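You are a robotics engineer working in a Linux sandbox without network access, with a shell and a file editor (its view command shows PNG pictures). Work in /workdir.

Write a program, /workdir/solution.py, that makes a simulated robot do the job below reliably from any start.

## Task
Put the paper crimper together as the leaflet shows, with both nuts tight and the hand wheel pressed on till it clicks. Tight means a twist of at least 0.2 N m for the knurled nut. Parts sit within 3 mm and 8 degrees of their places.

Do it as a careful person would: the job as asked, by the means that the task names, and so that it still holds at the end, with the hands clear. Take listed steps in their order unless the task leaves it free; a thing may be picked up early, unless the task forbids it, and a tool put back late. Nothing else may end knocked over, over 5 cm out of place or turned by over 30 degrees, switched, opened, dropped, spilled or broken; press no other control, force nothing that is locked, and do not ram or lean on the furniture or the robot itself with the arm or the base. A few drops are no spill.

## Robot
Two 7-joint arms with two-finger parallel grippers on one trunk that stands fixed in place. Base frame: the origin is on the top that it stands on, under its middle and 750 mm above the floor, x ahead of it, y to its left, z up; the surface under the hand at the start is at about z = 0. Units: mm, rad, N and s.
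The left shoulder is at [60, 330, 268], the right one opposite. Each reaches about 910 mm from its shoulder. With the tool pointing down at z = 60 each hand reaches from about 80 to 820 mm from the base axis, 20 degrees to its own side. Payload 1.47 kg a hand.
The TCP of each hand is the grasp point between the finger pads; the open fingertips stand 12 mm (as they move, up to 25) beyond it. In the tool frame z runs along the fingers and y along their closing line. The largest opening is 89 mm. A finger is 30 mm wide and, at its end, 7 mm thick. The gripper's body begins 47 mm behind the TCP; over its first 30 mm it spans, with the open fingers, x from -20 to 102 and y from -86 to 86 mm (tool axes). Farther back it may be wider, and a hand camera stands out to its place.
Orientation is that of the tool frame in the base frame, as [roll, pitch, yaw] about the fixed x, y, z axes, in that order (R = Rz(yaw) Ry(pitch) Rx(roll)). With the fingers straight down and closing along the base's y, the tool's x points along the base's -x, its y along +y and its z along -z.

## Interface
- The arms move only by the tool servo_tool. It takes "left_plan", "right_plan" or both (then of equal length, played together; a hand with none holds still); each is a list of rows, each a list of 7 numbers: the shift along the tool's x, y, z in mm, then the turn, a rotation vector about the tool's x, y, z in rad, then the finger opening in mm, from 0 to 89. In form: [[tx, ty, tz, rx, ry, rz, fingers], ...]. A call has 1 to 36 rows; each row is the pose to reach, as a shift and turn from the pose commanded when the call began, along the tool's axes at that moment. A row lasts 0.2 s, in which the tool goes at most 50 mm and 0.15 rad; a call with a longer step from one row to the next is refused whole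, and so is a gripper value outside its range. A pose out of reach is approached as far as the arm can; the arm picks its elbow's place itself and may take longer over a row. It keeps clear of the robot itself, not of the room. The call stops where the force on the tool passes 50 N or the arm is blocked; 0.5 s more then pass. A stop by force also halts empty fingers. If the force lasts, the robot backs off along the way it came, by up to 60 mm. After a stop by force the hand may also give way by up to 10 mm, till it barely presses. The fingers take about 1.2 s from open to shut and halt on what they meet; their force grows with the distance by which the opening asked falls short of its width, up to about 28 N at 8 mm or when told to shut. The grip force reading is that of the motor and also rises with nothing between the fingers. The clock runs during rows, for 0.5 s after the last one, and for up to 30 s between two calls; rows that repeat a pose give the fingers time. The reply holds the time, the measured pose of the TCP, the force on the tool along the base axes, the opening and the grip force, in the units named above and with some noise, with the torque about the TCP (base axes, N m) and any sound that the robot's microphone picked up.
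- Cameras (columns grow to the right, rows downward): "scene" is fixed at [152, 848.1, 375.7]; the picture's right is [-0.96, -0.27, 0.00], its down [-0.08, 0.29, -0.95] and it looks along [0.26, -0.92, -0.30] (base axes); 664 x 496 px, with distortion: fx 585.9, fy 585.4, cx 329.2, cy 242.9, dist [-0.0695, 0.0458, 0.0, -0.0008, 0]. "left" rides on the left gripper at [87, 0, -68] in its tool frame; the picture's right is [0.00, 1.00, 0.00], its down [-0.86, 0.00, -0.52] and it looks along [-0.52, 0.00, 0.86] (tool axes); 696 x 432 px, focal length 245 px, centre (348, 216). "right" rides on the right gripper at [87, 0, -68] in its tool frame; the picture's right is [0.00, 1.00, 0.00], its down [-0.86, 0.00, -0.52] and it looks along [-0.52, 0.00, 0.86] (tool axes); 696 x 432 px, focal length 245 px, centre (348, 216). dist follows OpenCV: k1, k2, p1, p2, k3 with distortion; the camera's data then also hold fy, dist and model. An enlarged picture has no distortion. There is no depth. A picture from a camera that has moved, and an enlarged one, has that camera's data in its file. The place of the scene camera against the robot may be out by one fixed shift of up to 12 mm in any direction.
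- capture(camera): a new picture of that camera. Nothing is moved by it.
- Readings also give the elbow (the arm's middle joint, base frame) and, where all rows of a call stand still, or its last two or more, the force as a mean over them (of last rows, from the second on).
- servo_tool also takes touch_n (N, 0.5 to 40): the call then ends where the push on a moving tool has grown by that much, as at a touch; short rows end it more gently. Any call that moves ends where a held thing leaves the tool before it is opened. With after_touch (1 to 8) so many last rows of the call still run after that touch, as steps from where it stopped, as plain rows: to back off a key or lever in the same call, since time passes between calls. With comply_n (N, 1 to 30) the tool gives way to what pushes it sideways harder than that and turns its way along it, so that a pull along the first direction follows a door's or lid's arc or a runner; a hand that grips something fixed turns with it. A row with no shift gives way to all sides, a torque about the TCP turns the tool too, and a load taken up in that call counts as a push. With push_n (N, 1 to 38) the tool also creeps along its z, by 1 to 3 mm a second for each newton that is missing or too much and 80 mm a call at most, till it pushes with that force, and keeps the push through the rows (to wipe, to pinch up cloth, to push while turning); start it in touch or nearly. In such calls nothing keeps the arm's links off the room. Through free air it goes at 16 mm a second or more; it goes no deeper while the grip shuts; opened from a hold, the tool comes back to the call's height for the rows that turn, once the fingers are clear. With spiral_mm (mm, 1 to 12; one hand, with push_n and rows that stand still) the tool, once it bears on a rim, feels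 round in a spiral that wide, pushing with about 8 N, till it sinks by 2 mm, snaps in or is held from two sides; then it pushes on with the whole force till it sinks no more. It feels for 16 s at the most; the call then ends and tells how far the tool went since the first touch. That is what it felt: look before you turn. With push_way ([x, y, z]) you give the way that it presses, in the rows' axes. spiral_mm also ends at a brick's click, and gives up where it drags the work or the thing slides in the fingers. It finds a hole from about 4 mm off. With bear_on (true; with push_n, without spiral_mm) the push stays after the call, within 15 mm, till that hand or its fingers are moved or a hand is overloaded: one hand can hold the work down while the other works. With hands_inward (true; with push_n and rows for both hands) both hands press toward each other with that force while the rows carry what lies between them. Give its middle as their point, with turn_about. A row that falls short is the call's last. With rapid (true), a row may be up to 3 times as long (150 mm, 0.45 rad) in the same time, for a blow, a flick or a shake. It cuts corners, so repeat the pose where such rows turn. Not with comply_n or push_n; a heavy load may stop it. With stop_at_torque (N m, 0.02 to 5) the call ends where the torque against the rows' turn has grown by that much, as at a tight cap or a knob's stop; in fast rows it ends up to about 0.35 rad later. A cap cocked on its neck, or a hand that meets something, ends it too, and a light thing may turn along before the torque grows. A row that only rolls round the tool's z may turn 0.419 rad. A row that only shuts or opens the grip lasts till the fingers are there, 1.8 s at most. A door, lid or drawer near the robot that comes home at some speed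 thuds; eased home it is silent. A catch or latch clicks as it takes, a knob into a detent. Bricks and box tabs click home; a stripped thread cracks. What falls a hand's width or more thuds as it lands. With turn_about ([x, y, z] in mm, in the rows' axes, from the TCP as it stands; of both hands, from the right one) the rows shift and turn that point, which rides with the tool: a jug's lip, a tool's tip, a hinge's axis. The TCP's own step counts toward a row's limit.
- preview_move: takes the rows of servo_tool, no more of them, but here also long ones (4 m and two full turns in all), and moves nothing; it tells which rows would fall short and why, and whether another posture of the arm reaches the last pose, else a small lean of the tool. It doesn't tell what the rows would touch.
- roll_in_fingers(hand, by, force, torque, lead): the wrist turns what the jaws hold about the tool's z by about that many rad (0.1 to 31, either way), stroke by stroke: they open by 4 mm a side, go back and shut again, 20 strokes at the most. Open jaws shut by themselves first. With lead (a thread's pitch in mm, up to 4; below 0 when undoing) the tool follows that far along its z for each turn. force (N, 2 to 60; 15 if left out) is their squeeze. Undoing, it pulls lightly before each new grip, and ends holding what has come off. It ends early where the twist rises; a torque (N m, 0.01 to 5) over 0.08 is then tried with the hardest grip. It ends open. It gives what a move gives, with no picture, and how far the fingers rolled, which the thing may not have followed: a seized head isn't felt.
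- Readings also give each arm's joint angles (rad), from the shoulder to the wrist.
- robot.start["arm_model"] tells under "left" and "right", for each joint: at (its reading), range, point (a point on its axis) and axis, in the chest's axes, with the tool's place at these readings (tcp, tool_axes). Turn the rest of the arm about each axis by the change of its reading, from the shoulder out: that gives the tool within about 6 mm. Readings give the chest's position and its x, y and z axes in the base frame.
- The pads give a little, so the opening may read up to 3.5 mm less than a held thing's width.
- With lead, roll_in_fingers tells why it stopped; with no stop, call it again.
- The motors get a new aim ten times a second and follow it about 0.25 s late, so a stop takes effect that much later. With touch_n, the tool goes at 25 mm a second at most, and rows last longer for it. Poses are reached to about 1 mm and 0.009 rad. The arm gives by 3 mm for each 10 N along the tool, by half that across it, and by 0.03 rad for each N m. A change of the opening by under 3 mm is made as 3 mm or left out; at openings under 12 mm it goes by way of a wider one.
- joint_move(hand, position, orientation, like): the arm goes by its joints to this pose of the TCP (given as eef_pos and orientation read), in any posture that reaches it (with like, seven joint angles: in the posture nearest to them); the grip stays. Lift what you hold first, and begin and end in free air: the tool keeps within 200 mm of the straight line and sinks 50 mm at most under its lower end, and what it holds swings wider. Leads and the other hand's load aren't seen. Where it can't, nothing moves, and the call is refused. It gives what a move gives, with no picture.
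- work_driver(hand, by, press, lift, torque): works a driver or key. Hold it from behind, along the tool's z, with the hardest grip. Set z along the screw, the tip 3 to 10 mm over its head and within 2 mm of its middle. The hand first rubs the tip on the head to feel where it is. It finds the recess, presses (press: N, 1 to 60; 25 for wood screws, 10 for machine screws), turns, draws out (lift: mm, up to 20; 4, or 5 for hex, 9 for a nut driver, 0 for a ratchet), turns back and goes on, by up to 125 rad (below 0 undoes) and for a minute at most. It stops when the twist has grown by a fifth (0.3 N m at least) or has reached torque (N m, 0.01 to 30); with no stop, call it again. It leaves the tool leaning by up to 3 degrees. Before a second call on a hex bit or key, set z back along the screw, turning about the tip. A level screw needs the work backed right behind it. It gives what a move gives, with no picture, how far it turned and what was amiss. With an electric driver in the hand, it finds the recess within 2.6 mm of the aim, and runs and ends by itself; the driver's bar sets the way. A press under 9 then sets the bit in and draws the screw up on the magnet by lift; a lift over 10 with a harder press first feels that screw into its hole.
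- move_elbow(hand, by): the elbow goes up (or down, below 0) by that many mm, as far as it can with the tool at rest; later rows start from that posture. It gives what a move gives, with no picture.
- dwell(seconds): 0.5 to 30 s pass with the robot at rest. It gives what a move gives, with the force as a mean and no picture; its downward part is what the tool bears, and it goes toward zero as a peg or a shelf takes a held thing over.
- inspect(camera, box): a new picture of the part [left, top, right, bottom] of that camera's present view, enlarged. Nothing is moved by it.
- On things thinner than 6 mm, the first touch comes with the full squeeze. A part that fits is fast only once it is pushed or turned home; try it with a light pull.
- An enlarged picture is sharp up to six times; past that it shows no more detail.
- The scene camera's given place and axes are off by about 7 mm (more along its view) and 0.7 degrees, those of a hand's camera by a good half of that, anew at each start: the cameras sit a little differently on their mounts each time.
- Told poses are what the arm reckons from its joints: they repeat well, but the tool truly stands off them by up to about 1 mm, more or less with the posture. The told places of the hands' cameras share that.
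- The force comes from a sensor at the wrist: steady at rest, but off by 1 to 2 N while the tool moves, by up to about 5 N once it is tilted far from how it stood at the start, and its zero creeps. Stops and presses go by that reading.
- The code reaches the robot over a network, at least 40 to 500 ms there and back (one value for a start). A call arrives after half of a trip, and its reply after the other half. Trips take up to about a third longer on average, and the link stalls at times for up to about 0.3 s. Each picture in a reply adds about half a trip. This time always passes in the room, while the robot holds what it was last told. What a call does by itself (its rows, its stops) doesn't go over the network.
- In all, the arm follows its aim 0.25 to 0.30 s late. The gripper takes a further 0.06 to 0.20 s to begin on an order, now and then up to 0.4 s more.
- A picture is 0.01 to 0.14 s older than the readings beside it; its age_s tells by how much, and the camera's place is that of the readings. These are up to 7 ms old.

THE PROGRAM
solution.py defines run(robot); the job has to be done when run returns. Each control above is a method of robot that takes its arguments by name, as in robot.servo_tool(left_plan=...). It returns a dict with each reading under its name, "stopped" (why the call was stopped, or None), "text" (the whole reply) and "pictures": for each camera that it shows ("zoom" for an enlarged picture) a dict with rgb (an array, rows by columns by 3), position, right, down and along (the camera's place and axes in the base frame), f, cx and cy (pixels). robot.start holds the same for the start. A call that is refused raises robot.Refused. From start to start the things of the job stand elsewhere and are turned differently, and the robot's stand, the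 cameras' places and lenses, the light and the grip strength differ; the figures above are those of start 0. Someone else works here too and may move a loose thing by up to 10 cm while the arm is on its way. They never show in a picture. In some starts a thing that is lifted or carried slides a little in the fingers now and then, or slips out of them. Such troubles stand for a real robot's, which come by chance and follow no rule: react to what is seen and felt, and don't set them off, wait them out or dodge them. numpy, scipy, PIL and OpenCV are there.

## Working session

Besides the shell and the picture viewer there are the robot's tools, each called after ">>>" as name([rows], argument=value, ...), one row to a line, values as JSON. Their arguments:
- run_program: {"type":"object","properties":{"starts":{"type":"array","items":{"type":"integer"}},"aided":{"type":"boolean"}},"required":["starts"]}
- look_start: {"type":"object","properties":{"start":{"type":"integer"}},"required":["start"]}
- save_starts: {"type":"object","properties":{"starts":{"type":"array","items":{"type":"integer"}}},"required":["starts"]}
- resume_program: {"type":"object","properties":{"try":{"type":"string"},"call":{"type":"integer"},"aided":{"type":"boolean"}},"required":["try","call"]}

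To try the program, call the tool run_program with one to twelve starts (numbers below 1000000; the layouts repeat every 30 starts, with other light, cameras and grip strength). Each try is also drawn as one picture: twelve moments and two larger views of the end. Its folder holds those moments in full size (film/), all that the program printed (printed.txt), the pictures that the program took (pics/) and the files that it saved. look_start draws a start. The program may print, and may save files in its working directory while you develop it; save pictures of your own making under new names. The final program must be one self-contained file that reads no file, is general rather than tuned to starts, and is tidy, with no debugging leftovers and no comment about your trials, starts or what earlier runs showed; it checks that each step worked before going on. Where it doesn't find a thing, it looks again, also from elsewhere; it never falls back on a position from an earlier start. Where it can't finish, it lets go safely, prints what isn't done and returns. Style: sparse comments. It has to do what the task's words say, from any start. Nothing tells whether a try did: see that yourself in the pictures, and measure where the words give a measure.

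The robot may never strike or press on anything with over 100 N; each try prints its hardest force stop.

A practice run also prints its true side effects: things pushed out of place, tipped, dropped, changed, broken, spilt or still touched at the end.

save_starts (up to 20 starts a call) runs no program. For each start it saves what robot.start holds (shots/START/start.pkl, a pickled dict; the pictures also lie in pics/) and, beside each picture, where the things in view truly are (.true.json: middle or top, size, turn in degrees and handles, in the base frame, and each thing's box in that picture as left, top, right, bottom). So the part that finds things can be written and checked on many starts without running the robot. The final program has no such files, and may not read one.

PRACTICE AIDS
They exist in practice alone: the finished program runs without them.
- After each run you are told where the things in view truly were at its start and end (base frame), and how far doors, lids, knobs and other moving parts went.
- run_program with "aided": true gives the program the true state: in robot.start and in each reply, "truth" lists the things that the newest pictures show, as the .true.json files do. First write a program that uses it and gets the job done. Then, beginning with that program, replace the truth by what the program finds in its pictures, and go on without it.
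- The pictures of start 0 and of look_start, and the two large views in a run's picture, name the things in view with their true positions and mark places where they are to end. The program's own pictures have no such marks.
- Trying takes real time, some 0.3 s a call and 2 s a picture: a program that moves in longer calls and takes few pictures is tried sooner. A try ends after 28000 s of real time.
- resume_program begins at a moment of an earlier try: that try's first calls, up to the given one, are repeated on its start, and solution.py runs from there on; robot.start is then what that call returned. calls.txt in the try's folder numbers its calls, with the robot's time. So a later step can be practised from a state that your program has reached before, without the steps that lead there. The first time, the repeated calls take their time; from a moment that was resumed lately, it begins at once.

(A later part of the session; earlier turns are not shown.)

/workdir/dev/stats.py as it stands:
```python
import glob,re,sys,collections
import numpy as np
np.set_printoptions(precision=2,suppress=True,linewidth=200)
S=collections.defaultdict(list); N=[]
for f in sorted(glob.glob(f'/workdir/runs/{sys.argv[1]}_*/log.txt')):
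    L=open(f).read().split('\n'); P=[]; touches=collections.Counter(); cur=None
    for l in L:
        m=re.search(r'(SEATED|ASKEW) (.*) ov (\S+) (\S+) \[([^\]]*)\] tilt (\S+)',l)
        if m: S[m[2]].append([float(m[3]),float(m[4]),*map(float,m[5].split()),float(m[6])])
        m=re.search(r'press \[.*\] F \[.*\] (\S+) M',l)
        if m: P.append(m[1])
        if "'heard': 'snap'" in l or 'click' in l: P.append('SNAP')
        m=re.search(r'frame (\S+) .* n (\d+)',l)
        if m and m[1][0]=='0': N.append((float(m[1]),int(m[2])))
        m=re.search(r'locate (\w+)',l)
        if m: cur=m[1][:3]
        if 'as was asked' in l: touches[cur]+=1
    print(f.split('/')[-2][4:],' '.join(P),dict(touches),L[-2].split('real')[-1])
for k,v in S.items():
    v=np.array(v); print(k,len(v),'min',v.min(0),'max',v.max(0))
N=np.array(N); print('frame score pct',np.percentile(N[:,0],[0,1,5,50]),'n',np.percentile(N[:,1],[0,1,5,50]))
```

```bash
cd /workdir; python dev/stats.py 035; echo; grep -n -B3 -A12 "hand wheel" runs/035_start83/log.txt | head -70; echo; grep -n -A40 "locate drive" runs/035_start86/log.txt | head -90
```

```text
start60 1.1 3.4 4.8 8.6 10.8 14.9 18.0 17.5 SNAP 11.0 {'bea': 1, 'pre': 1, 'bri': 1}  1816 cpu 101 grip 28.7
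start65 3.5 7.1 9.1 10.9 12.6 16.5 18.0 18.3 18.1 3.2 18.0 SNAP 14.0 {'bea': 3, 'han': 3}  1980 cpu 113 grip 28.6
start69 5.5 7.1 9.5 12.3 16.4 19.2 SNAP 14.8 {'top': 1, 'han': 5}  1905 cpu 96 grip 28.6
start78  {'bea': 1, 'top': 1, 'bri': 1, 'nut': 3}  1769 cpu 107 grip 27.5
start81 2.3 4.9 10.1 12.7 15.6 19.4 SNAP 10.7 {'pre': 2, 'nut': 4, 'han': 2}  1540 cpu 79 grip 28.7
start82 4.1 7.8 12.5 17.7 18.8 SNAP 8.2 {'bea': 1, 'top': 1}  2529 cpu 188 grip 28.7
start83  {'bea': 3, 'top': 1}  2046 cpu 148 grip 28.6
start84 4.7 6.4 9.0 12.2 14.4 19.1 SNAP 14.6 {}  1546 cpu 69 grip 24.5
start85 4.4 8.8 12.0 15.5 18.3 SNAP 11.7 {}  1650 cpu 69 grip 28.5
start86  {'top': 2}  940 cpu 100 grip 27.5
start87  {}  526 cpu 45 grip 28.1
start88 4.7 6.8 10.5 13.3 17.0 18.9 SNAP 14.3 {'pre': 1, 'bri': 5, 'nut': 1}  1955 cpu 97 grip 29.0
bearing block 23 min [ 0.56  0.76 -0.7  -0.4  -1.7   0.  ] max [0.91 0.87 0.6  0.4  0.1  0.01]
drive roller 10 min [ 0.76  0.73 -1.7  -0.9  -0.8   0.  ] max [ 0.93  0.81  1.6   0.5  -0.2   0.  ]
top roller 12 min [ 0.72  0.75 -1.7  -1.   -2.7   0.  ] max [ 0.89  0.82  2.2   0.5  -1.2   0.01]
pressure block 20 min [ 0.64  0.73 -0.9  -0.3  -1.9   0.  ] max [ 0.96  0.85  0.5   0.5  -0.3   0.03]
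bridge plate 10 min [ 0.97  0.73 -1.   -0.8  -0.3   0.  ] max [0.99 0.77 0.9  0.8  0.1  0.  ]
nut 19 min [ 0.67  0.54 -0.8  -0.4  -1.2   0.  ] max [0.74 0.69 0.8  0.4  0.2  0.01]
hand wheel 8 min [ 0.8   0.61 -0.8  -0.9  -2.    0.  ] max [0.9  0.72 0.3  1.1  0.2  0.01]
frame score pct [0.33 0.47 0.52 0.66] n [ 75.  100.4 154.  368. ]

140-#515 974s   frame 0.57 [-0.  -0.9  0.4][-0.   0.   0.2] n 243
141-#523 986s   twist [ 9.  1. 16. 30.]
142-#523 986s   release None F [ 1.8 -3.5  0.8] lean 0
143:#537 1008s locate hand wheel [192. 174.] -> [193.1 173.2  24.5][-0.  0. 73.] up [-0.  0.  1.] 0.61 3
144-#537 1008s plan left c2.6 w45 g13 60>33 seat
145-#541 1023s pick FAILED it is no longer where it was 0.20
146:>>> hand wheel: it is no longer where it was
147:#551 1035s locate hand wheel [192. 174.] -> [193.1 173.2  24.5][ 0.  0. 73.] up [-0.  0.  1.] 0.60 3
148-#551 1035s plan left c2.6 w45 g13 60>33 seat
149-#555 1050s pick FAILED it is no longer where it was 0.20
150:>>> hand wheel: it is no longer where it was
151:#565 1061s locate hand wheel [192. 174.] -> [193.3 173.   24.5][ 0.  0. 73.] up [0. 0. 1.] 0.58 3
152-#565 1061s plan left c2.6 w45 g13 60>33 seat
153-#569 1076s pick FAILED it is no longer where it was 0.20
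154:>>> hand wheel: it is no longer where it was
155:#579 1088s locate hand wheel [192. 174.] -> [193.3 173.   24.5][-0.  0. 73.] up [-0.  0.  1.] 0.62 3
156-#579 1088s plan left c2.6 w45 g13 60>33 seat
157-#583 1102s pick FAILED it is no longer where it was 0.21
158:>>> hand wheel: it is no longer where it was
159:#593 1114s locate hand wheel [192. 174.] -> [193.4 173.   24.5][-0.  0. 43.] up [-0.  0.  1.] 0.62 3
160-#593 1114s plan left c2.6 w45 g13 60>33 seat
161-#597 1129s pick FAILED it is no longer where it was 0.20
162:>>> hand wheel: it is no longer where it was
163:#607 1141s locate hand wheel [192. 174.] -> [193.1 173.2  24.5][-0.  0. 13.] up [-0. -0.  1.] 0.61 3
164-#607 1141s plan left c2.6 w45 g13 60>33 seat
165-#611 1155s pick FAILED it is no longer where it was 0.19
166:>>> hand wheel: it is no longer where it was
167:#621 1167s locate hand wheel [192. 174.] -> [193.1 173.1  24.5][ 0.  0. 43.] up [-0.  0.  1.] 0.61 3
168-#621 1167s plan left c2.6 w45 g13 60>33 seat
169-#625 1181s pick FAILED it is no longer where it was 0.20
170:>>> hand wheel: it is no longer where it was
171:#635 1193s locate hand wheel [192. 174.] -> [193.3 173.2  24.5][-0.  0. 43.] up [-0.  0.  1.] 0.61 3
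172-#635 1193s plan left c2.6 w45 g13 60>33 seat
173-#639 1208s pick FAILED it is no longer where it was 0.20
174:>>> hand wheel: it is no longer where it was
175:#649 1219s locate hand wheel [192. 174.] -> [193.3 173.   24.5][-0.  0. 13.] up [-0. -0.  1.] 0.66 3
176-#649 1219s plan left c2.6 w45 g13 60>33 seat
177-#653 1234s pick FAILED it is no longer where it was 0.20
178:>>> hand wheel: it is no longer where it was
179:#663 1245s locate hand wheel [192. 174.] -> [193.2 173.1  24.5][-0.  0. 73.] up [-0.  0.  1.] 0.60 3
180-#663 1245s plan left c2.6 w45 g13 60>33 seat
181-#667 1260s pick FAILED it is no longer where it was 0.20
182:>>> hand wheel: it is no longer where it was
183:#677 1272s locate hand wheel [192. 174.] -> [193.2 172.9  24.5][-0.  0. 43.] up [-0. -0.  1.] 0.61 3
184-#677 1272s plan left c2.6 w45 g13 60>33 seat
185-#681 1286s pick FAILED it is no longer where it was 0.20
186:>>> hand wheel: it is no longer where it was
187:#691 1298s locate hand wheel [192. 174.] -> [193.3 173.1  24.5][-0.  0. 73.] up [-0.  0.  1.] 0.60 3
188-#691 1298s plan left c2.6 w45 g13 60>33 seat
189-#695 1312s pick FAILED it is no longer where it was 0.20
190:>>> hand wheel: it is no longer where it was
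191:#705 1324s locate hand wheel [192. 174.] -> [193.1 173.1  24.5][ 0. -0. 73.] up [0. 0. 1.] 0.59 3
192-#705 1324s plan left c2.6 w45 g13 60>33 seat
193-#709 1339s pick FAILED it is no longer where it was 0.18
194:>>> hand wheel: it is no longer where it was
195:#719 1350s locate hand wheel [192. 174.] -> [193.2 173.3  24.5][ 0.  0. 73.] up [-0.  0.  1.] 0.59 3
196-#719 1350s plan left c2.6 w45 g13 60>33 seat
197-#723 1365s pick FAILED it is no longer where it was 0.19
198:>>> hand wheel: it is no longer where it was
199:#733 1377s locate hand wheel [192. 174.] -> [193.1 172.9  24.5][-0.  0. 13.] up [-0. -0.  1.] 0.60 3
200-#733 1377s plan left c2.6 w45 g13 60>33 seat
201-#737 1391s pick FAILED it is no longer where it was 0.19
202:>>> hand wheel: it is no longer where it was
203:#747 1403s locate hand wheel [192. 174.] -> [193.1 173.2  24.5][-0.  0. 43.] up [-0.  0.  1.] 0.59 3
204-#747 1403s plan left c2.6 w45 g13 60>33 seat
205-#751 1417s pick FAILED it is no longer where it was 0.20
206:>>> hand wheel: it is no longer where it was
207:>>> Stopped: the hand wheel could not be fitted. Not fitted: hand wheel
208-#753 1422s real 2046 cpu 148 grip 28.6

27:#127 210s locate drive roller [212. 310.] -> [212.8 308.2  24.3][ 67.  71. -67.] up [-1. -0. -0.] 0.64 3
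28-#127 210s locate top roller [302. 320.] -> [302.6 312.1  24.3][ 67.  71. -67.] up [-1. -0.  0.] 0.33 3
29-#127 210s plan left c3.0 w29 g13 12>13 seat
30-#131 220s pick FAILED it is no longer where it was 0.16
31->>> drive roller: it is no longer where it was
32:#141 233s locate drive roller [212. 310.] -> [212.6 308.2  24.3][ 67.  71. -67.] up [-1. -0. -0.] 0.58 3
33-#141 233s locate top roller [302. 320.] -> [303.4 312.3  24.3][ 67.  71. -67.] up [-1. -0.  0.] 0.35 3
34-#141 233s plan left c3.0 w29 g7 15>5 seat
35-#145 242s pick FAILED it is no longer where it was 0.16
36->>> drive roller: it is no longer where it was
37:#155 255s locate drive roller [212. 310.] -> [212.5 308.1  21.7][ 67.  71. -67.] up [-1. -0. -0.] 0.57 3
38-#155 255s locate top roller [302. 320.] -> [303.7 313.5  20.9][ 67.  71. -67.] up [-1. -0. -0.] 0.39 3
39-#155 255s plan left c3.3 w29 g7 12>7 seat
40-#159 265s pick FAILED it is no longer where it was 0.17
41->>> drive roller: it is no longer where it was
42:#169 278s locate drive roller [212. 310.] -> [212.7 308.3  24.3][ 67.  71. -67.] up [-1. -0. -0.] 0.61 3
43-#169 278s locate top roller [302. 320.] -> [302.7 311.6  24.3][ 67.  71. -67.] up [-1. -0. -0.] 0.34 3
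44-#169 278s plan left c3.0 w29 g13 12>13 seat
45-#173 287s pick FAILED it is no longer where it was 0.17
46->>> drive roller: it is no longer where it was
47:#183 300s locate drive roller [212. 310.] -> [212.6 308.2  24.3][ 67.  71. -67.] up [-1. -0. -0.] 0.54 3
48-#183 300s locate top roller [302. 320.] -> [303.5 312.2  24.3][ 67.  71. -67.] up [-1. -0.  0.] 0.30 3
49-#183 300s plan left c3.0 w29 g7 15>5 seat
50-#187 310s pick FAILED it is no longer where it was 0.17
51->>> drive roller: it is no longer where it was
52:#197 322s locate drive roller [212. 310.] -> [212.8 308.3  24.3][ 67.  71. -67.] up [-1. -0.  0.] 0.51 3
53-#197 322s locate top roller [302. 320.] -> [303.1 312.2  24.3][ 67.  71. -67.] up [-1. -0. -0.] 0.33 3
54-#197 322s plan left c3.0 w29 g13 12>13 seat
55-#201 332s pick FAILED it is no longer where it was 0.17
56->>> drive roller: it is no longer where it was
57:#211 345s locate drive roller [212. 310.] -> [212.9 308.3  24.3][ 67.  71. -67.] up [-1. -0. -0.] 0.63 3
58-#211 345s locate top roller [302. 320.] -> [302.9 311.1  24.3][ 67.  71. -67.] up [-1. -0.  0.] 0.35 3
59-#211 345s plan left c3.1 w29 g13 12>7 seat
60-#215 354s pick FAILED it is no longer where it was 0.18
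61->>> drive roller: it is no longer where it was
62:#225 367s locate drive roller [212. 310.] -> [212.5 308.3  24.3][ 67.  71. -67.] up [-1. -0. -0.] 0.57 3
63-#225 367s locate top roller [302. 320.] -> [303.3 312.2  24.3][ 67.  71. -67.] up [-1. -0.  0.] 0.35 3
64-#225 367s plan left c3.0 w29 g7 15>5 seat
65-#229 376s pick FAILED it is no longer where it was 0.15
66->>> drive roller: it is no longer where it was
67:#239 389s locate drive roller [212. 310.] -> [212.7 308.2  24.3][ 67.  71. -67.] up [-1. -0. -0.] 0.61 3
68-#239 389s locate top roller [302. 320.] -> [303.3 312.5  24.3][ 67.  71. -67.] up [-1. -0. -0.] 0.34 3
69-#239 389s plan left c3.0 w29 g7 15>5 seat
70-#243 398s pick FAILED it is no longer where it was 0.17
71->>> drive roller: it is no longer where it was
72:#253 411s locate drive roller [212. 310.] -> [212.7 308.2  24.3][ 67.  71. -67.] up [-1. -0. -0.] 0.50 3
73-#253 411s locate top roller [302. 320.] -> [303.  312.2  24.3][ 67.  71. -67.] up [-1. -0.  0.] 0.33 3
74-#253 411s plan left c3.0 w29 g13 12>13 seat
75-#257 421s pick FAILED it is no longer where it was 0.20
76->>> drive roller: it is no longer where it was
77:#267 434s locate drive roller [212. 310.] -> [212.7 308.4  24.3][ 67.  71. -67.] up [-1. -0.  0.] 0.57 3
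78-#267 434s locate top roller [302. 320.] -> [303.6 312.9  24.3][ 67.  71. -67.] up [-1. -0. -0.] 0.36 3
79-#267 434s plan left c3.0 w29 g7 15>5 seat
80-#271 443s pick FAILED it is no longer where it was 0.16
81->>> drive roller: it is no longer where it was
82:#281 456s locate drive roller [212. 310.] -> [212.7 308.4  21.5][ 67.  71. -67.] up [-1. -0. -0.] 0.57 3
83-#281 456s locate top roller [302. 320.] -> [303.1 312.2  24.3][ 67.  71. -67.] up [-1. -0. -0.] 0.35 3
84-#281 456s plan left c3.3 w29 g7 12>7 seat
85-#289 474s picked ov 0.88 0.52 op 28.5 held [-0.   0.  -0.3] F [ 0.3 -0.3 -1.4]
86-#289 474s insert
87-#291 478s   see_load FAILED the drive roller sits badly in the fingers 0.23
88-#291 478s insert FAILED the drive roller sits badly in the fingers 
89->>> drive roller: the drive roller sits badly in the fingers
90-#292 478s see_load FAILED the drive roller sits badly in the fingers 0.23
91-#292 478s set_down
92-#295 488s     ! servo_tool {'stopped': 'in row 14 (luch as was asked; the '} [218.6 307.   46.9] F [ 0.3 -0.1 -1.5] op 28.5
93-#296 489s   release [308.1 -41.7  24. ][-123.    9.  123.] F [ 0.3  0.  -1.4] lean 13
94:#308 505s locate drive roller [215.8 307. ] -> [212.8 308.8  24.3][ 67.  71. -67.] up [-1. -0. -0.] 0.57 3
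95-#308 505s locate top roller [302. 320.] -> [303.4 313.6  21.3][ 67.  71. -67.] up [-1. -0.  0.] 0.41 3
96-#308 505s plan left c2.0 w29 g13 20>0 seat
97-#312 514s pick FAILED it is no longer where it was 0.13
98->>> drive roller: it is no longer where it was
99:#322 527s locate drive roller [215.8 307. ] -> [213.  309.   24.3][ 67.  71. -67.] up [-1. -0. -0.] 0.60 3
100-#322 527s locate top roller [302. 320.] -> [303.5 310.8  24.3][ 67.  71. -67.] up [-1. -0.  0.] 0.35 3
101-#322 527s plan left c2.0 w29 g13 20>0 seat
102-#326 535s pick FAILED it is no longer where it was 0.13
103->>> drive roller: it is no longer where it was
104:#336 548s locate drive roller [215.8 307. ] -> [212.8 309.2  20.9][ 67.  71. -67.] up [-1. -0. -0.] 0.57 3
105-#336 548s locate top roller [302. 320.] -> [303.8 314.   20.9][ 67.  70. -67.] up [-1. -0. -0.] 0.36 3
106-#336 548s plan left c2.4 w29 g13 20>0 seat
107-#344 565s picked ov 0.86 0.47 op 28.9 held [ 0.3  0.  -0.5] F [ 0.5 -0.2 -1.7]
108-#344 565s insert
109-#346 568s   see_load FAILED the drive roller sits badly in the fingers 0.22
110-#346 568s insert FAILED the drive roller sits badly in the fingers 
111->>> drive roller: the drive roller sits badly in the fingers
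112-#347 568s see_load FAILED the drive roller sits badly in the fingers 0.23
113-#347 568s set_down
114-#350 578s     ! servo_tool {'stopped': 'in row 14 (luch as was asked; the '} [222.6 309.6  43.6] F [-0.3 -0.1  0. ] op 28.9
115-#351 580s   release [307.8 -42.   23.3][-123.    9.  123.] F [-1.5 -0.6 -1.4] lean 21
116:#363 596s locate drive roller [216.2 306.9] -> [213.5 308.5  24.3][ 67.  71. -67.] up [-1. -0. -0.] 0.57 3
```

```bash
cd /workdir; cat src/a_geom.py src/b_vision.py
```

```text
"""Assembles the paper crimper: blocks, rollers, bridge plate, nuts and hand wheel."""
import itertools
from collections import namedtuple
from contextlib import suppress
from functools import cache, cached_property

import cv2
import numpy as np
from scipy import ndimage
from scipy.spatial.transform import Rotation

X, Y, Z = np.eye(3)
FULL = 2 * np.pi
DOWN = np.diag([-1.0, 1.0, -1.0])


class Failed(Exception):
    """A step did not work this time."""


class Lost(Failed):
    """Things may no longer be where they were seen."""


class Hopeless(Exception):
    """The job can't be finished."""


# ---------------------------------------------------------------- poses

def rot(v):
    return cv2.Rodrigues(np.asarray(v, float))[0]


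def rotvec(R):
    return Rotation.from_matrix(R).as_rotvec()


def unit(v):
    return v / np.maximum(np.linalg.norm(v, axis=-1, keepdims=True), 1e-9)


def pose(p=(0, 0, 0), R=np.eye(3)):
    T = np.eye(4)
    T[:3, :3], T[:3, 3] = R, p
    return T


def turn(v):
    return pose(R=rot(v))


def inv(T):
    return pose(-T[:3, :3].T @ T[:3, 3], T[:3, :3].T)


def apply(T, points):
    return np.asarray(points, float) @ T[:3, :3].T + T[:3, 3]


def shifted(T, d):
    return pose(T[:3, 3] + d, T[:3, :3])


def nudged(T, d):
    return pose(T[:3, 3] + d[:3], rot(d[3:6]) @ T[:3, :3])


def between(A, B):
    return np.r_[B[:3, 3] - A[:3, 3], rotvec(B[:3, :3] @ A[:3, :3].T)]


def apart(A, B):
    d = between(A, B)
    return np.linalg.norm(d[:3]), np.linalg.norm(d[3:])


def alike(A, B, shift, angle):
    d, a = apart(A, B)
    return d < shift and a < angle


def align(a, b):
    """The least rotation that takes direction a to direction b."""
    axis = np.cross(a, b)
    if np.linalg.norm(axis) < 1e-9:
        axis = np.cross(a, [0.6, 0.8, 0.01])
    return rot(unit(axis) * np.arccos(np.clip(np.dot(a, b), -1, 1)))


def level(T):
    """The pose set upright on the table."""
    return pose(T[:3, 3] * [1, 1, 0], align(T[:3, 2], Z) @ T[:3, :3])


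def ring(n):
    a = np.arange(n) * 2 * np.pi / n
    return np.c_[np.cos(a), np.sin(a), np.zeros(n)]


def ry(a):
    c, s, o = np.cos(a), np.sin(a), np.zeros_like(a)
    return np.stack([c, o, s, o, o + 1, o, -s, o, c], -1).reshape(-1, 3, 3)


def rz(a):
    c, s, o = np.cos(a), np.sin(a), np.zeros_like(a)
    return np.stack([c, -s, o, s, c, o, o, o, o + 1], -1).reshape(-1, 3, 3)


# ---------------------------------------------------------------- shapes

class Shape:
    """Boxes (middle, size, rounding), cylinders along z (x, y, z0, z1, radius, rounding, height of 12 lobes,
    half the depth of fine flutes) and hole rims (x, y, z, radius; below 0 on an underside)."""

    def __init__(self, boxes=(), cylinders=(), holes=(), step=2.5):
        self.boxes = np.array(boxes, float).reshape(-1, 7)
        self.cylinders = np.array([[*c, 0, 0][:8] for c in cylinders], float).reshape(-1, 8)
        rows = []

        def add(p, tangent, face_a, face_b, radius):
            rows.append(np.c_[np.hstack(np.broadcast_arrays(p, tangent, face_a, face_b)), np.full(len(p), radius)])

        def along(length):
            n = max(2, int(length / step))
            return ((np.arange(n)[:, None] + 0.5) / n * 2 - 1) * (1 - min(0.3, 2 / length))

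        for box in self.boxes:
            half = np.diag(box[3:6] / 2 - box[6])
            for i, u, v in itertools.product(range(3), (-1, 1), (-1, 1)):
                t, a, b = half[i], u * half[i - 1], v * half[i - 2]
                add(box[:3] + a + b + along(box[3 + i]) * t, unit(t), unit(a), unit(b), box[6])
        for x, y, z0, z1, radius, r, lobe, flute in self.cylinders:
            n = ring(max(16, int(7 * radius / step)))
            rim = n * (radius - r - flute + lobe * np.cos(12 * np.arctan2(n[:, 1:2], n[:, :1])))
            for z, u in ((z0 + r, -1), (z1 - r, 1)):
                add([x, y, z] + rim, unit(np.roll(rim, -1, 0) - np.roll(rim, 1, 0)), n, u * Z, r)
                if not lobe:
                    add([x, y, (z0 + z1) / 2] + along(z1 - z0) * Z * ((z1 - z0) / 2 - r), u * Z, 0 * Z, 0 * Z, radius)
        for x, y, z, radius in holes:
            n = ring(max(24, int(10 * abs(radius) / step)))
            add([x, y, z] + n * abs(radius), np.cross(Z, n), np.sign(radius) * Z, np.sign(radius) * Z, 0)
        self.p, self.t, self.a, self.b, self.r = np.split(np.vstack(rows), [3, 6, 9, 12], axis=1)
        self.solids = [b[:3] + b[3:6] / 2 * list(itertools.product((-1, 1), repeat=3)) for b in self.boxes]
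        self.solids += [np.vstack([[x, y, z] + ring(16) * radius for z in (z0, z1)])
                        for x, y, z0, z1, radius, *_ in self.cylinders]
        self.corners = np.vstack(self.solids)
        self.middle = np.average([s.mean(0) for s in self.solids], 0, [np.ptp(s, axis=0).prod() for s in self.solids])
        self.radius = np.linalg.norm(self.corners - self.middle, axis=1).max()

    def edges(self, eye):
        """Edge points as seen from eye: their places, which face it, which are mere creases."""
        view = unit(eye - self.p)
        a, b = (self.a * view).sum(1), (self.b * view).sum(1)
        out, mid = unit(np.cross(self.t, view)), self.a + self.b
        out *= np.where((out * mid).sum(1) < 0, -1, 1)[:, None]
        crease = np.minimum(a, b) > 0.08
        out[crease] = unit(mid[crease])
        return self.p + self.r * out, (np.maximum(a, b) > 0.08) | ~mid.any(1), crease & (self.r[:, 0] > 0)

    def cover(self, points, eye, grow=0.0):
        """How far along the way from each point to the eye the shape last stands in it: 0 where it doesn't."""
        d = eye - points
        d[np.abs(d) < 1e-6] = 1e-6
        mid = (self.boxes[:, :3] - points[:, None]) / d[:, None]
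        half = (self.boxes[:, 3:6] / 2 + grow - 0.3 * self.boxes[:, 6:]) / np.abs(d[:, None])
        c, g = self.cylinders, grow - 0.3 * self.cylinders[:, 5]
        e = points[:, None, :2] - c[:, :2]
        a, b = (d[:, :2] ** 2).sum(1)[:, None], (e * d[:, None, :2]).sum(2)
        root = np.sqrt(np.maximum(b * b - a * ((e * e).sum(2) - (c[:, 4] - c[:, 6] - c[:, 7] + g) ** 2), 0))
        z0, z1 = (c[:, 2] - g - points[:, 2:]) / d[:, 2:], (c[:, 3] + g - points[:, 2:]) / d[:, 2:]
        near = np.c_[(mid - half).max(2), np.maximum((-b - root) / a, np.minimum(z0, z1))]
        far = np.c_[(mid + half).min(2), np.minimum((root - b) / a, np.maximum(z0, z1))]
        return (far * ((near < far) & (near < 1))).max(1, initial=0)


def cover(things, points, eye, grow=0.0):
    covers = [shape.cover(apply(inv(T), points), apply(inv(T), eye), grow) for shape, T in things]
    return np.max([np.zeros(len(points)), *covers], 0)


SLOT_X, POST_Y = 50.0, 17.2
BASE_TOP, POST_TOP, STUD_TOP = 12.5, 111.3, 139.0
ENDS = (-1, 1)

FRAME = Shape([[0, 0, BASE_TOP / 2, 150, 110, BASE_TOP, 1.5]]
              + [[u * SLOT_X, v * POST_Y, POST_TOP / 2 + 1, 11.8, 17.7, POST_TOP - 2, 1] for u in ENDS for v in ENDS],
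              [[u * SLOT_X, u * POST_Y, POST_TOP - 2, STUD_TOP, 4, 1.5] for u in ENDS], step=4)
BLOCK = Shape([[u * 8.2, 0, 0, 3.25, 26, 26, 0.8] for u in ENDS] + [[0, 0, 0, 13.2, 15.6, 26, 0.8]], step=1.5)
NUT = Shape(cylinders=[[0, 0, -3, 9.5, 13.1, 1], [0, 0, -9.5, -2.5, 8, 0.5]],
            holes=[[0, 0, 9.5, 4.35], [0, 0, -9.5, -4.35]], step=1.5)
BRIDGE = Shape([[0, 0, 4.5, 128, 52, 9, 0.01], [0, 0, 15, 32, 14.2, 26, 2]],
               holes=[[u * SLOT_X, u * POST_Y, 9, 4.75] for u in ENDS], step=3)
ROLLER = [[0, 0, -39.2, 39.2, 15.25, 1, 0, 0.8], [0, 0, -60.1, -37, 7.85, 0.9]]
TOP_ROLLER = Shape(cylinders=[*ROLLER, [0, 0, 37, 60.1, 7.85, 0.9]], step=2)
DRIVE_ROLLER = Shape(cylinders=[*ROLLER, [0, 0, 37, 66, 7.85, 0.9], [0, 0, 63, 82.2, 5, 1.9]], step=2)
WHEEL = Shape(cylinders=[[0, 0, -7.6, 6.4, 23, 0, 0.65], [0, 0, 5, 9.5, 20, 0, 0.55], [0, 0, -15.5, -5, 12, 0]],
              holes=[[0, 0, -15.5, -5.1]], step=1.2)


def fingertip(opening):
    return np.sqrt(55 ** 2 - (opening / 2 - 9) ** 2) - 29.9


def finger_boxes(opening):
    """The fingers and their links in the tool frame, the two pads first."""
    w, tip, knuckle = opening / 2, fingertip(opening), 56 - 0.14 * opening
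    pieces = [(31, 0, 6.6, 0, 41), (16, 6.5, 12.5, 9, 41), (28, 2, 21, 39, 75),
              (12, 20, 33, 45, 93), (12, 32, 42, 54, 93), (12, 41, knuckle, 63, 93)]
    return np.array([[0, u * (w + (y0 + y1) / 2), tip - (z0 + z1) / 2, width, y1 - y0, z1 - z0, 0]
                     for width, y0, y1, z0, z1 in pieces for u in ENDS])


BODY_BOXES = np.array([[6, 0, -75, 54, 104, 54, 0], [0, 0, -132, 76, 96, 62, 0], [0, 0, -215, 86, 90, 104, 0],
                       [-43, 0, -102, 26, 32, 44, 0], [91, 0, -84, 38, 30, 37, 0], [55, 0, -109, 40, 12, 40, 0]], float)


def skin(boxes, step):
    """Points on the faces of boxes."""
    points = [np.zeros((0, 3))]
    for box in boxes:
        grid = np.array(list(itertools.product(*(np.linspace(-1, 1, int(size / step + 1.9)) for size in box[3:6]))))
        points.append(box[:3] + grid[np.abs(grid).max(1) == 1] * box[3:6] / 2)
    return np.vstack(points)


# ---------------------------------------------------------------- fitting shapes to pictures

OPPONENT = np.array([[0.33, 0.34, 0.33], [0.9, -0.9, 0], [0.35, 0.35, -0.7]])
COARSE = (8, 8, 5, 5, 3, 3, 2, 1.2, 0.8)
NEAR = (4, 3, 2, 2, 1.2, 0.8)
CLOSE = (3, 2, 2, 1.2, 0.8, 0.7, 0.5)
FINE = (1.5, 1, 0.7, 0.5)
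UNSEEN, TABLE, BOARD, TEAL, BRASS, BLACK, STEEL, PINK, MAGENTA, OTHER = range(10)
CELL, CORNER, GRID = 2.0, np.array([-60.0, -680.0]), (360, 680)


class View:
    """One picture of a hand's camera."""

    def __init__(self, picture, arm):
        u, _, v = np.linalg.svd(np.c_[picture["right"], picture["down"], picture["along"]])
        self.arm, self.told = arm, pose(picture["position"], u @ v)
        self.tool = self.told @ inv(CAMERA)
        self.fingers = Shape([*finger_boxes(arm.opening), BODY_BOXES[0]], step=50)
        self.f, self.centre = picture["f"], np.array([picture["cx"], picture["cy"]]) - 0.5
        self.rgb = picture["rgb"]
        self.size = np.array(self.rgb.shape[1::-1])

    @property
    def T(self):
        return self.told @ self.arm.mount

    @property
    def eye(self):
        return self.T[:3, 3]

    def carry(self, T):
        self.told, self.tool = T @ self.told, T @ self.tool

    @cached_property
    def tones(self):
        return cv2.GaussianBlur(cv2.transform(self.rgb.astype(np.float32), OPPONENT), (0, 0), 0.8)

    def hues(self):
        r, g, b = cv2.split(np.log(cv2.GaussianBlur(self.rgb.astype(np.float32), (0, 0), 0.8) + 6))
        return np.dstack([r - g, g - b, g])

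    @cached_property
    def colours(self):
        """A colour class for each pixel, judged against the table's own tint."""
        red, yellow, light = (self.hues() - self.arm.tint).transpose(2, 0, 1)
        wooden = (yellow > -0.045) & (yellow < 0.27) & (np.abs(red - 0.5 * yellow) < 0.06) & (light > -1)
        grey = (np.abs(red) < 0.16) & (np.abs(yellow + 0.1) < 0.2)
        rules = {BOARD: wooden & (yellow > 0.065), TABLE: wooden, TEAL: (red < -0.22) & (yellow < 0.1),
                 BRASS: (yellow > 0.4) & (red > -0.15), BLACK: grey & (light < -0.8),
                 STEEL: grey & (yellow < -0.045) & (red < 0.03), MAGENTA: (red > 0.3) & (yellow < -0.36),
                 PINK: (red > 0.26) & (yellow < -0.15)}
        classes = np.select(list(rules.values()), list(rules), OTHER).astype(np.uint8)
        classes[self.silhouette(self.fingers, self.tool, 2.5) > 0] = UNSEEN
        v, u = np.ogrid[:self.size[1], :self.size[0]]
        u, v = (u - self.centre[0]) / self.f, (v - self.centre[1]) / self.f
        classes[(v > 0.58) | (self.T[2, 0] * u + self.T[2, 1] * v + self.T[2, 2] > -0.2)] = UNSEEN
        return classes

    def silhouette(self, shape, T, grow=0.0):
        mask = np.zeros(self.rgb.shape[:2], np.uint8)
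        for solid in shape.solids:
            uv, q = self.project(apply(T, solid + grow * np.sign(solid - solid.mean(0))))
            if q[:, 2].min() > 5:
                cv2.fillConvexPoly(mask, cv2.convexHull(np.round(uv * 4).astype(np.int32)), 1, shift=2)
        return mask

    def from_above(self, z):
        """The colour classes laid onto the table's grid, as if everything were at height z."""
        K = np.array([[self.f, 0, self.centre[0]], [0, self.f, self.centre[1]], [0, 0, 1]])
        H = K @ self.T[:3, :3].T @ np.c_[CELL * Y, CELL * X, np.r_[CORNER, z] - self.eye]
        return cv2.warpPerspective(self.colours, H, GRID[::-1], flags=cv2.INTER_NEAREST | cv2.WARP_INVERSE_MAP)

    def project(self, points):
        q = (points - self.eye) @ self.T[:3, :3]
        return self.centre + self.f * q[..., :2] / np.maximum(q[..., 2:], 1), q

    def rays(self, pixels):
        return unit(np.c_[(pixels - self.centre) / self.f, np.ones(len(pixels))]) @ self.T[:3, :3].T

    def match(self, shape, T, reach, others=()):
        """For each visible edge point of the shape, the offset in mm to the best edge of the picture within reach."""
        eye = apply(inv(T), self.eye)
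        points, facing, crease = shape.edges(eye)
        i = np.flatnonzero(facing)
        i = i[shape.cover(points[i], eye, -0.35) == 0]
        world = apply(T, points[i])
        uv, q = self.project(world)
        seen = (q[:, 2] > 20) & (uv > 3).all(1) & (uv < self.size - 4).all(1)
        seen &= cover([(self.fingers, self.tool), *others], world, self.eye, 0.6) == 0
        if seen.sum() < 8:
            return None
        i, world, uv, q = i[seen], world[seen], uv[seen], q[seen]
        t = unit(self.project(world + 0.1 * shape.t[i] @ T[:3, :3].T)[0] - uv)
        n = np.c_[-t[:, 1], t[:, 0]]
        span = int(np.clip(reach * self.f / q[:, 2].mean(), 3, 60))
        k = np.arange(-span - 2, span + 3)
        grid = uv[:, None, None] + k[:, None, None] * n[:, None, None] + np.c_[[-2, 0, 2]] * t[:, None, None]
        profile = cv2.remap(self.tones, grid.astype(np.float32).reshape(len(i), -1, 2), None, cv2.INTER_LINEAR,
                            borderMode=cv2.BORDER_REPLICATE).reshape(len(i), len(k), 3, 3).sum(2) / 3
        g = np.linalg.norm(profile[:, 2:] - profile[:, :-2], axis=2) / 2
        peak = g[:, 1:-1] * ((g[:, 1:-1] >= g[:, :-2]) & (g[:, 1:-1] > g[:, 2:])) * 60 / (profile[:, 2:-2, 0] + 30)
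        j = (peak / (peak + 4) * np.exp(-0.5 * (k[2:-2] / (0.7 * span)) ** 2)).argmax(1)
        row = np.arange(len(j))
        a, b, c = g[row, j], g[row, j + 1], g[row, j + 2]
        offset = j - span + np.clip(0.5 * (a - c) / np.minimum(a - 2 * b + c, -1e-6), -0.5, 0.5)
        strength = peak[row, j] ** 2 / (peak[row, j] ** 2 + 4)
        way = np.c_[n, -(n * q[:, :2]).sum(1) / q[:, 2]] @ self.T[:3, :3].T
        return world, way, offset * q[:, 2] / self.f, strength, np.where(crease[i], 0.25, 1.0)


def robust_step(J, r, w, reach, stiffness, pull):
    x = np.zeros(J.shape[1])
    for scale in (1, 0.5, 0.3):
        u = w / (1 + ((r - J @ x) / (scale * reach)) ** 2) ** 2
        x = np.linalg.solve((J.T * u) @ J + stiffness, (J.T * u) @ r + pull)
    return x


def fit(shape, T, views, reaches=NEAR, others=(), prior=None, slack=0.35):
    """Fits the pose of a shape to the edges in the views. Gives it with the share of edges that agree.
    prior: a pose, the axes to judge in, and the expected error along and about each of them."""
    for reach in reaches:
        found = [m for m in (view.match(shape, T, reach, others) for view in views) if m]
        if not found:
            return T, 0.0
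        world, way, r, strength, weight = map(np.concatenate, zip(*found))
        J = np.c_[way, np.cross(world - T[:3, 3], way)]
        stiffness, pull = np.diag([0.01] * 3 + [0.03 * shape.radius ** 2] * 3), np.zeros(6)
        if prior:
            axes = np.kron(np.eye(2), prior[1])
            hold = axes @ np.diag(0.3 / np.square(prior[2])) @ axes.T
            stiffness, pull = stiffness + hold, hold @ between(T, prior[0])
        x = robust_step(J, r, strength * weight, reach, stiffness, pull)
        T = nudged(T, x)
    return T, float((strength * weight * np.exp(-0.5 * ((r - J @ x) / slack) ** 2)).sum() / weight.sum())


def support(shape, T, view, others):
    """How much of the picture's level edges a pose explains: these tell how a part sits between the fingers."""
    found = view.match(shape, T, 0.7, others)
    if not found:
        return 0.0
    _, way, r, strength, weight = found
    crosswise = np.maximum(1 - (way @ view.T[:3, 0]) ** 2, 0) ** 2
    return (crosswise * np.sqrt(weight) * (strength * np.exp(-0.5 * (r / 0.35) ** 2) - 0.25)).sum()


def calibrate(arm, views, T):
    """Finds the camera's true place on its mount from views of the frame, and gives the frame's pose."""
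    for reach in (10, 8, 6, 5, 4, 3, 2, 2, 1.2, 0.8):
        rows = []
        for view in views:
            found = view.match(FRAME, T, reach)
            if found:
                world, way, r, strength, weight = found
                R = view.told[:3, :3]
                rows.append(np.c_[way, np.cross(world - T[:3, 3], way), -way @ R,
                                  -np.cross(world - view.eye, way) @ R, r, strength * weight])
        if not rows:
            raise Failed("the frame is out of sight")
        rows = np.vstack(rows)
        hold = 0.3 / np.r_[np.inf, np.inf, 0.5, 0.003, 0.003, np.inf, 4, 4, 4, 0.01, 0.01, 0.01] ** 2
        error = np.r_[between(T, level(T)), -between(np.eye(4), arm.mount)]
        x = robust_step(rows[:, :12], rows[:, 12], rows[:, 13], reach, np.diag(hold + 1e-3), hold * error)
        T, arm.mount = nudged(T, x[:6]), nudged(arm.mount, x[6:])
    return T
```

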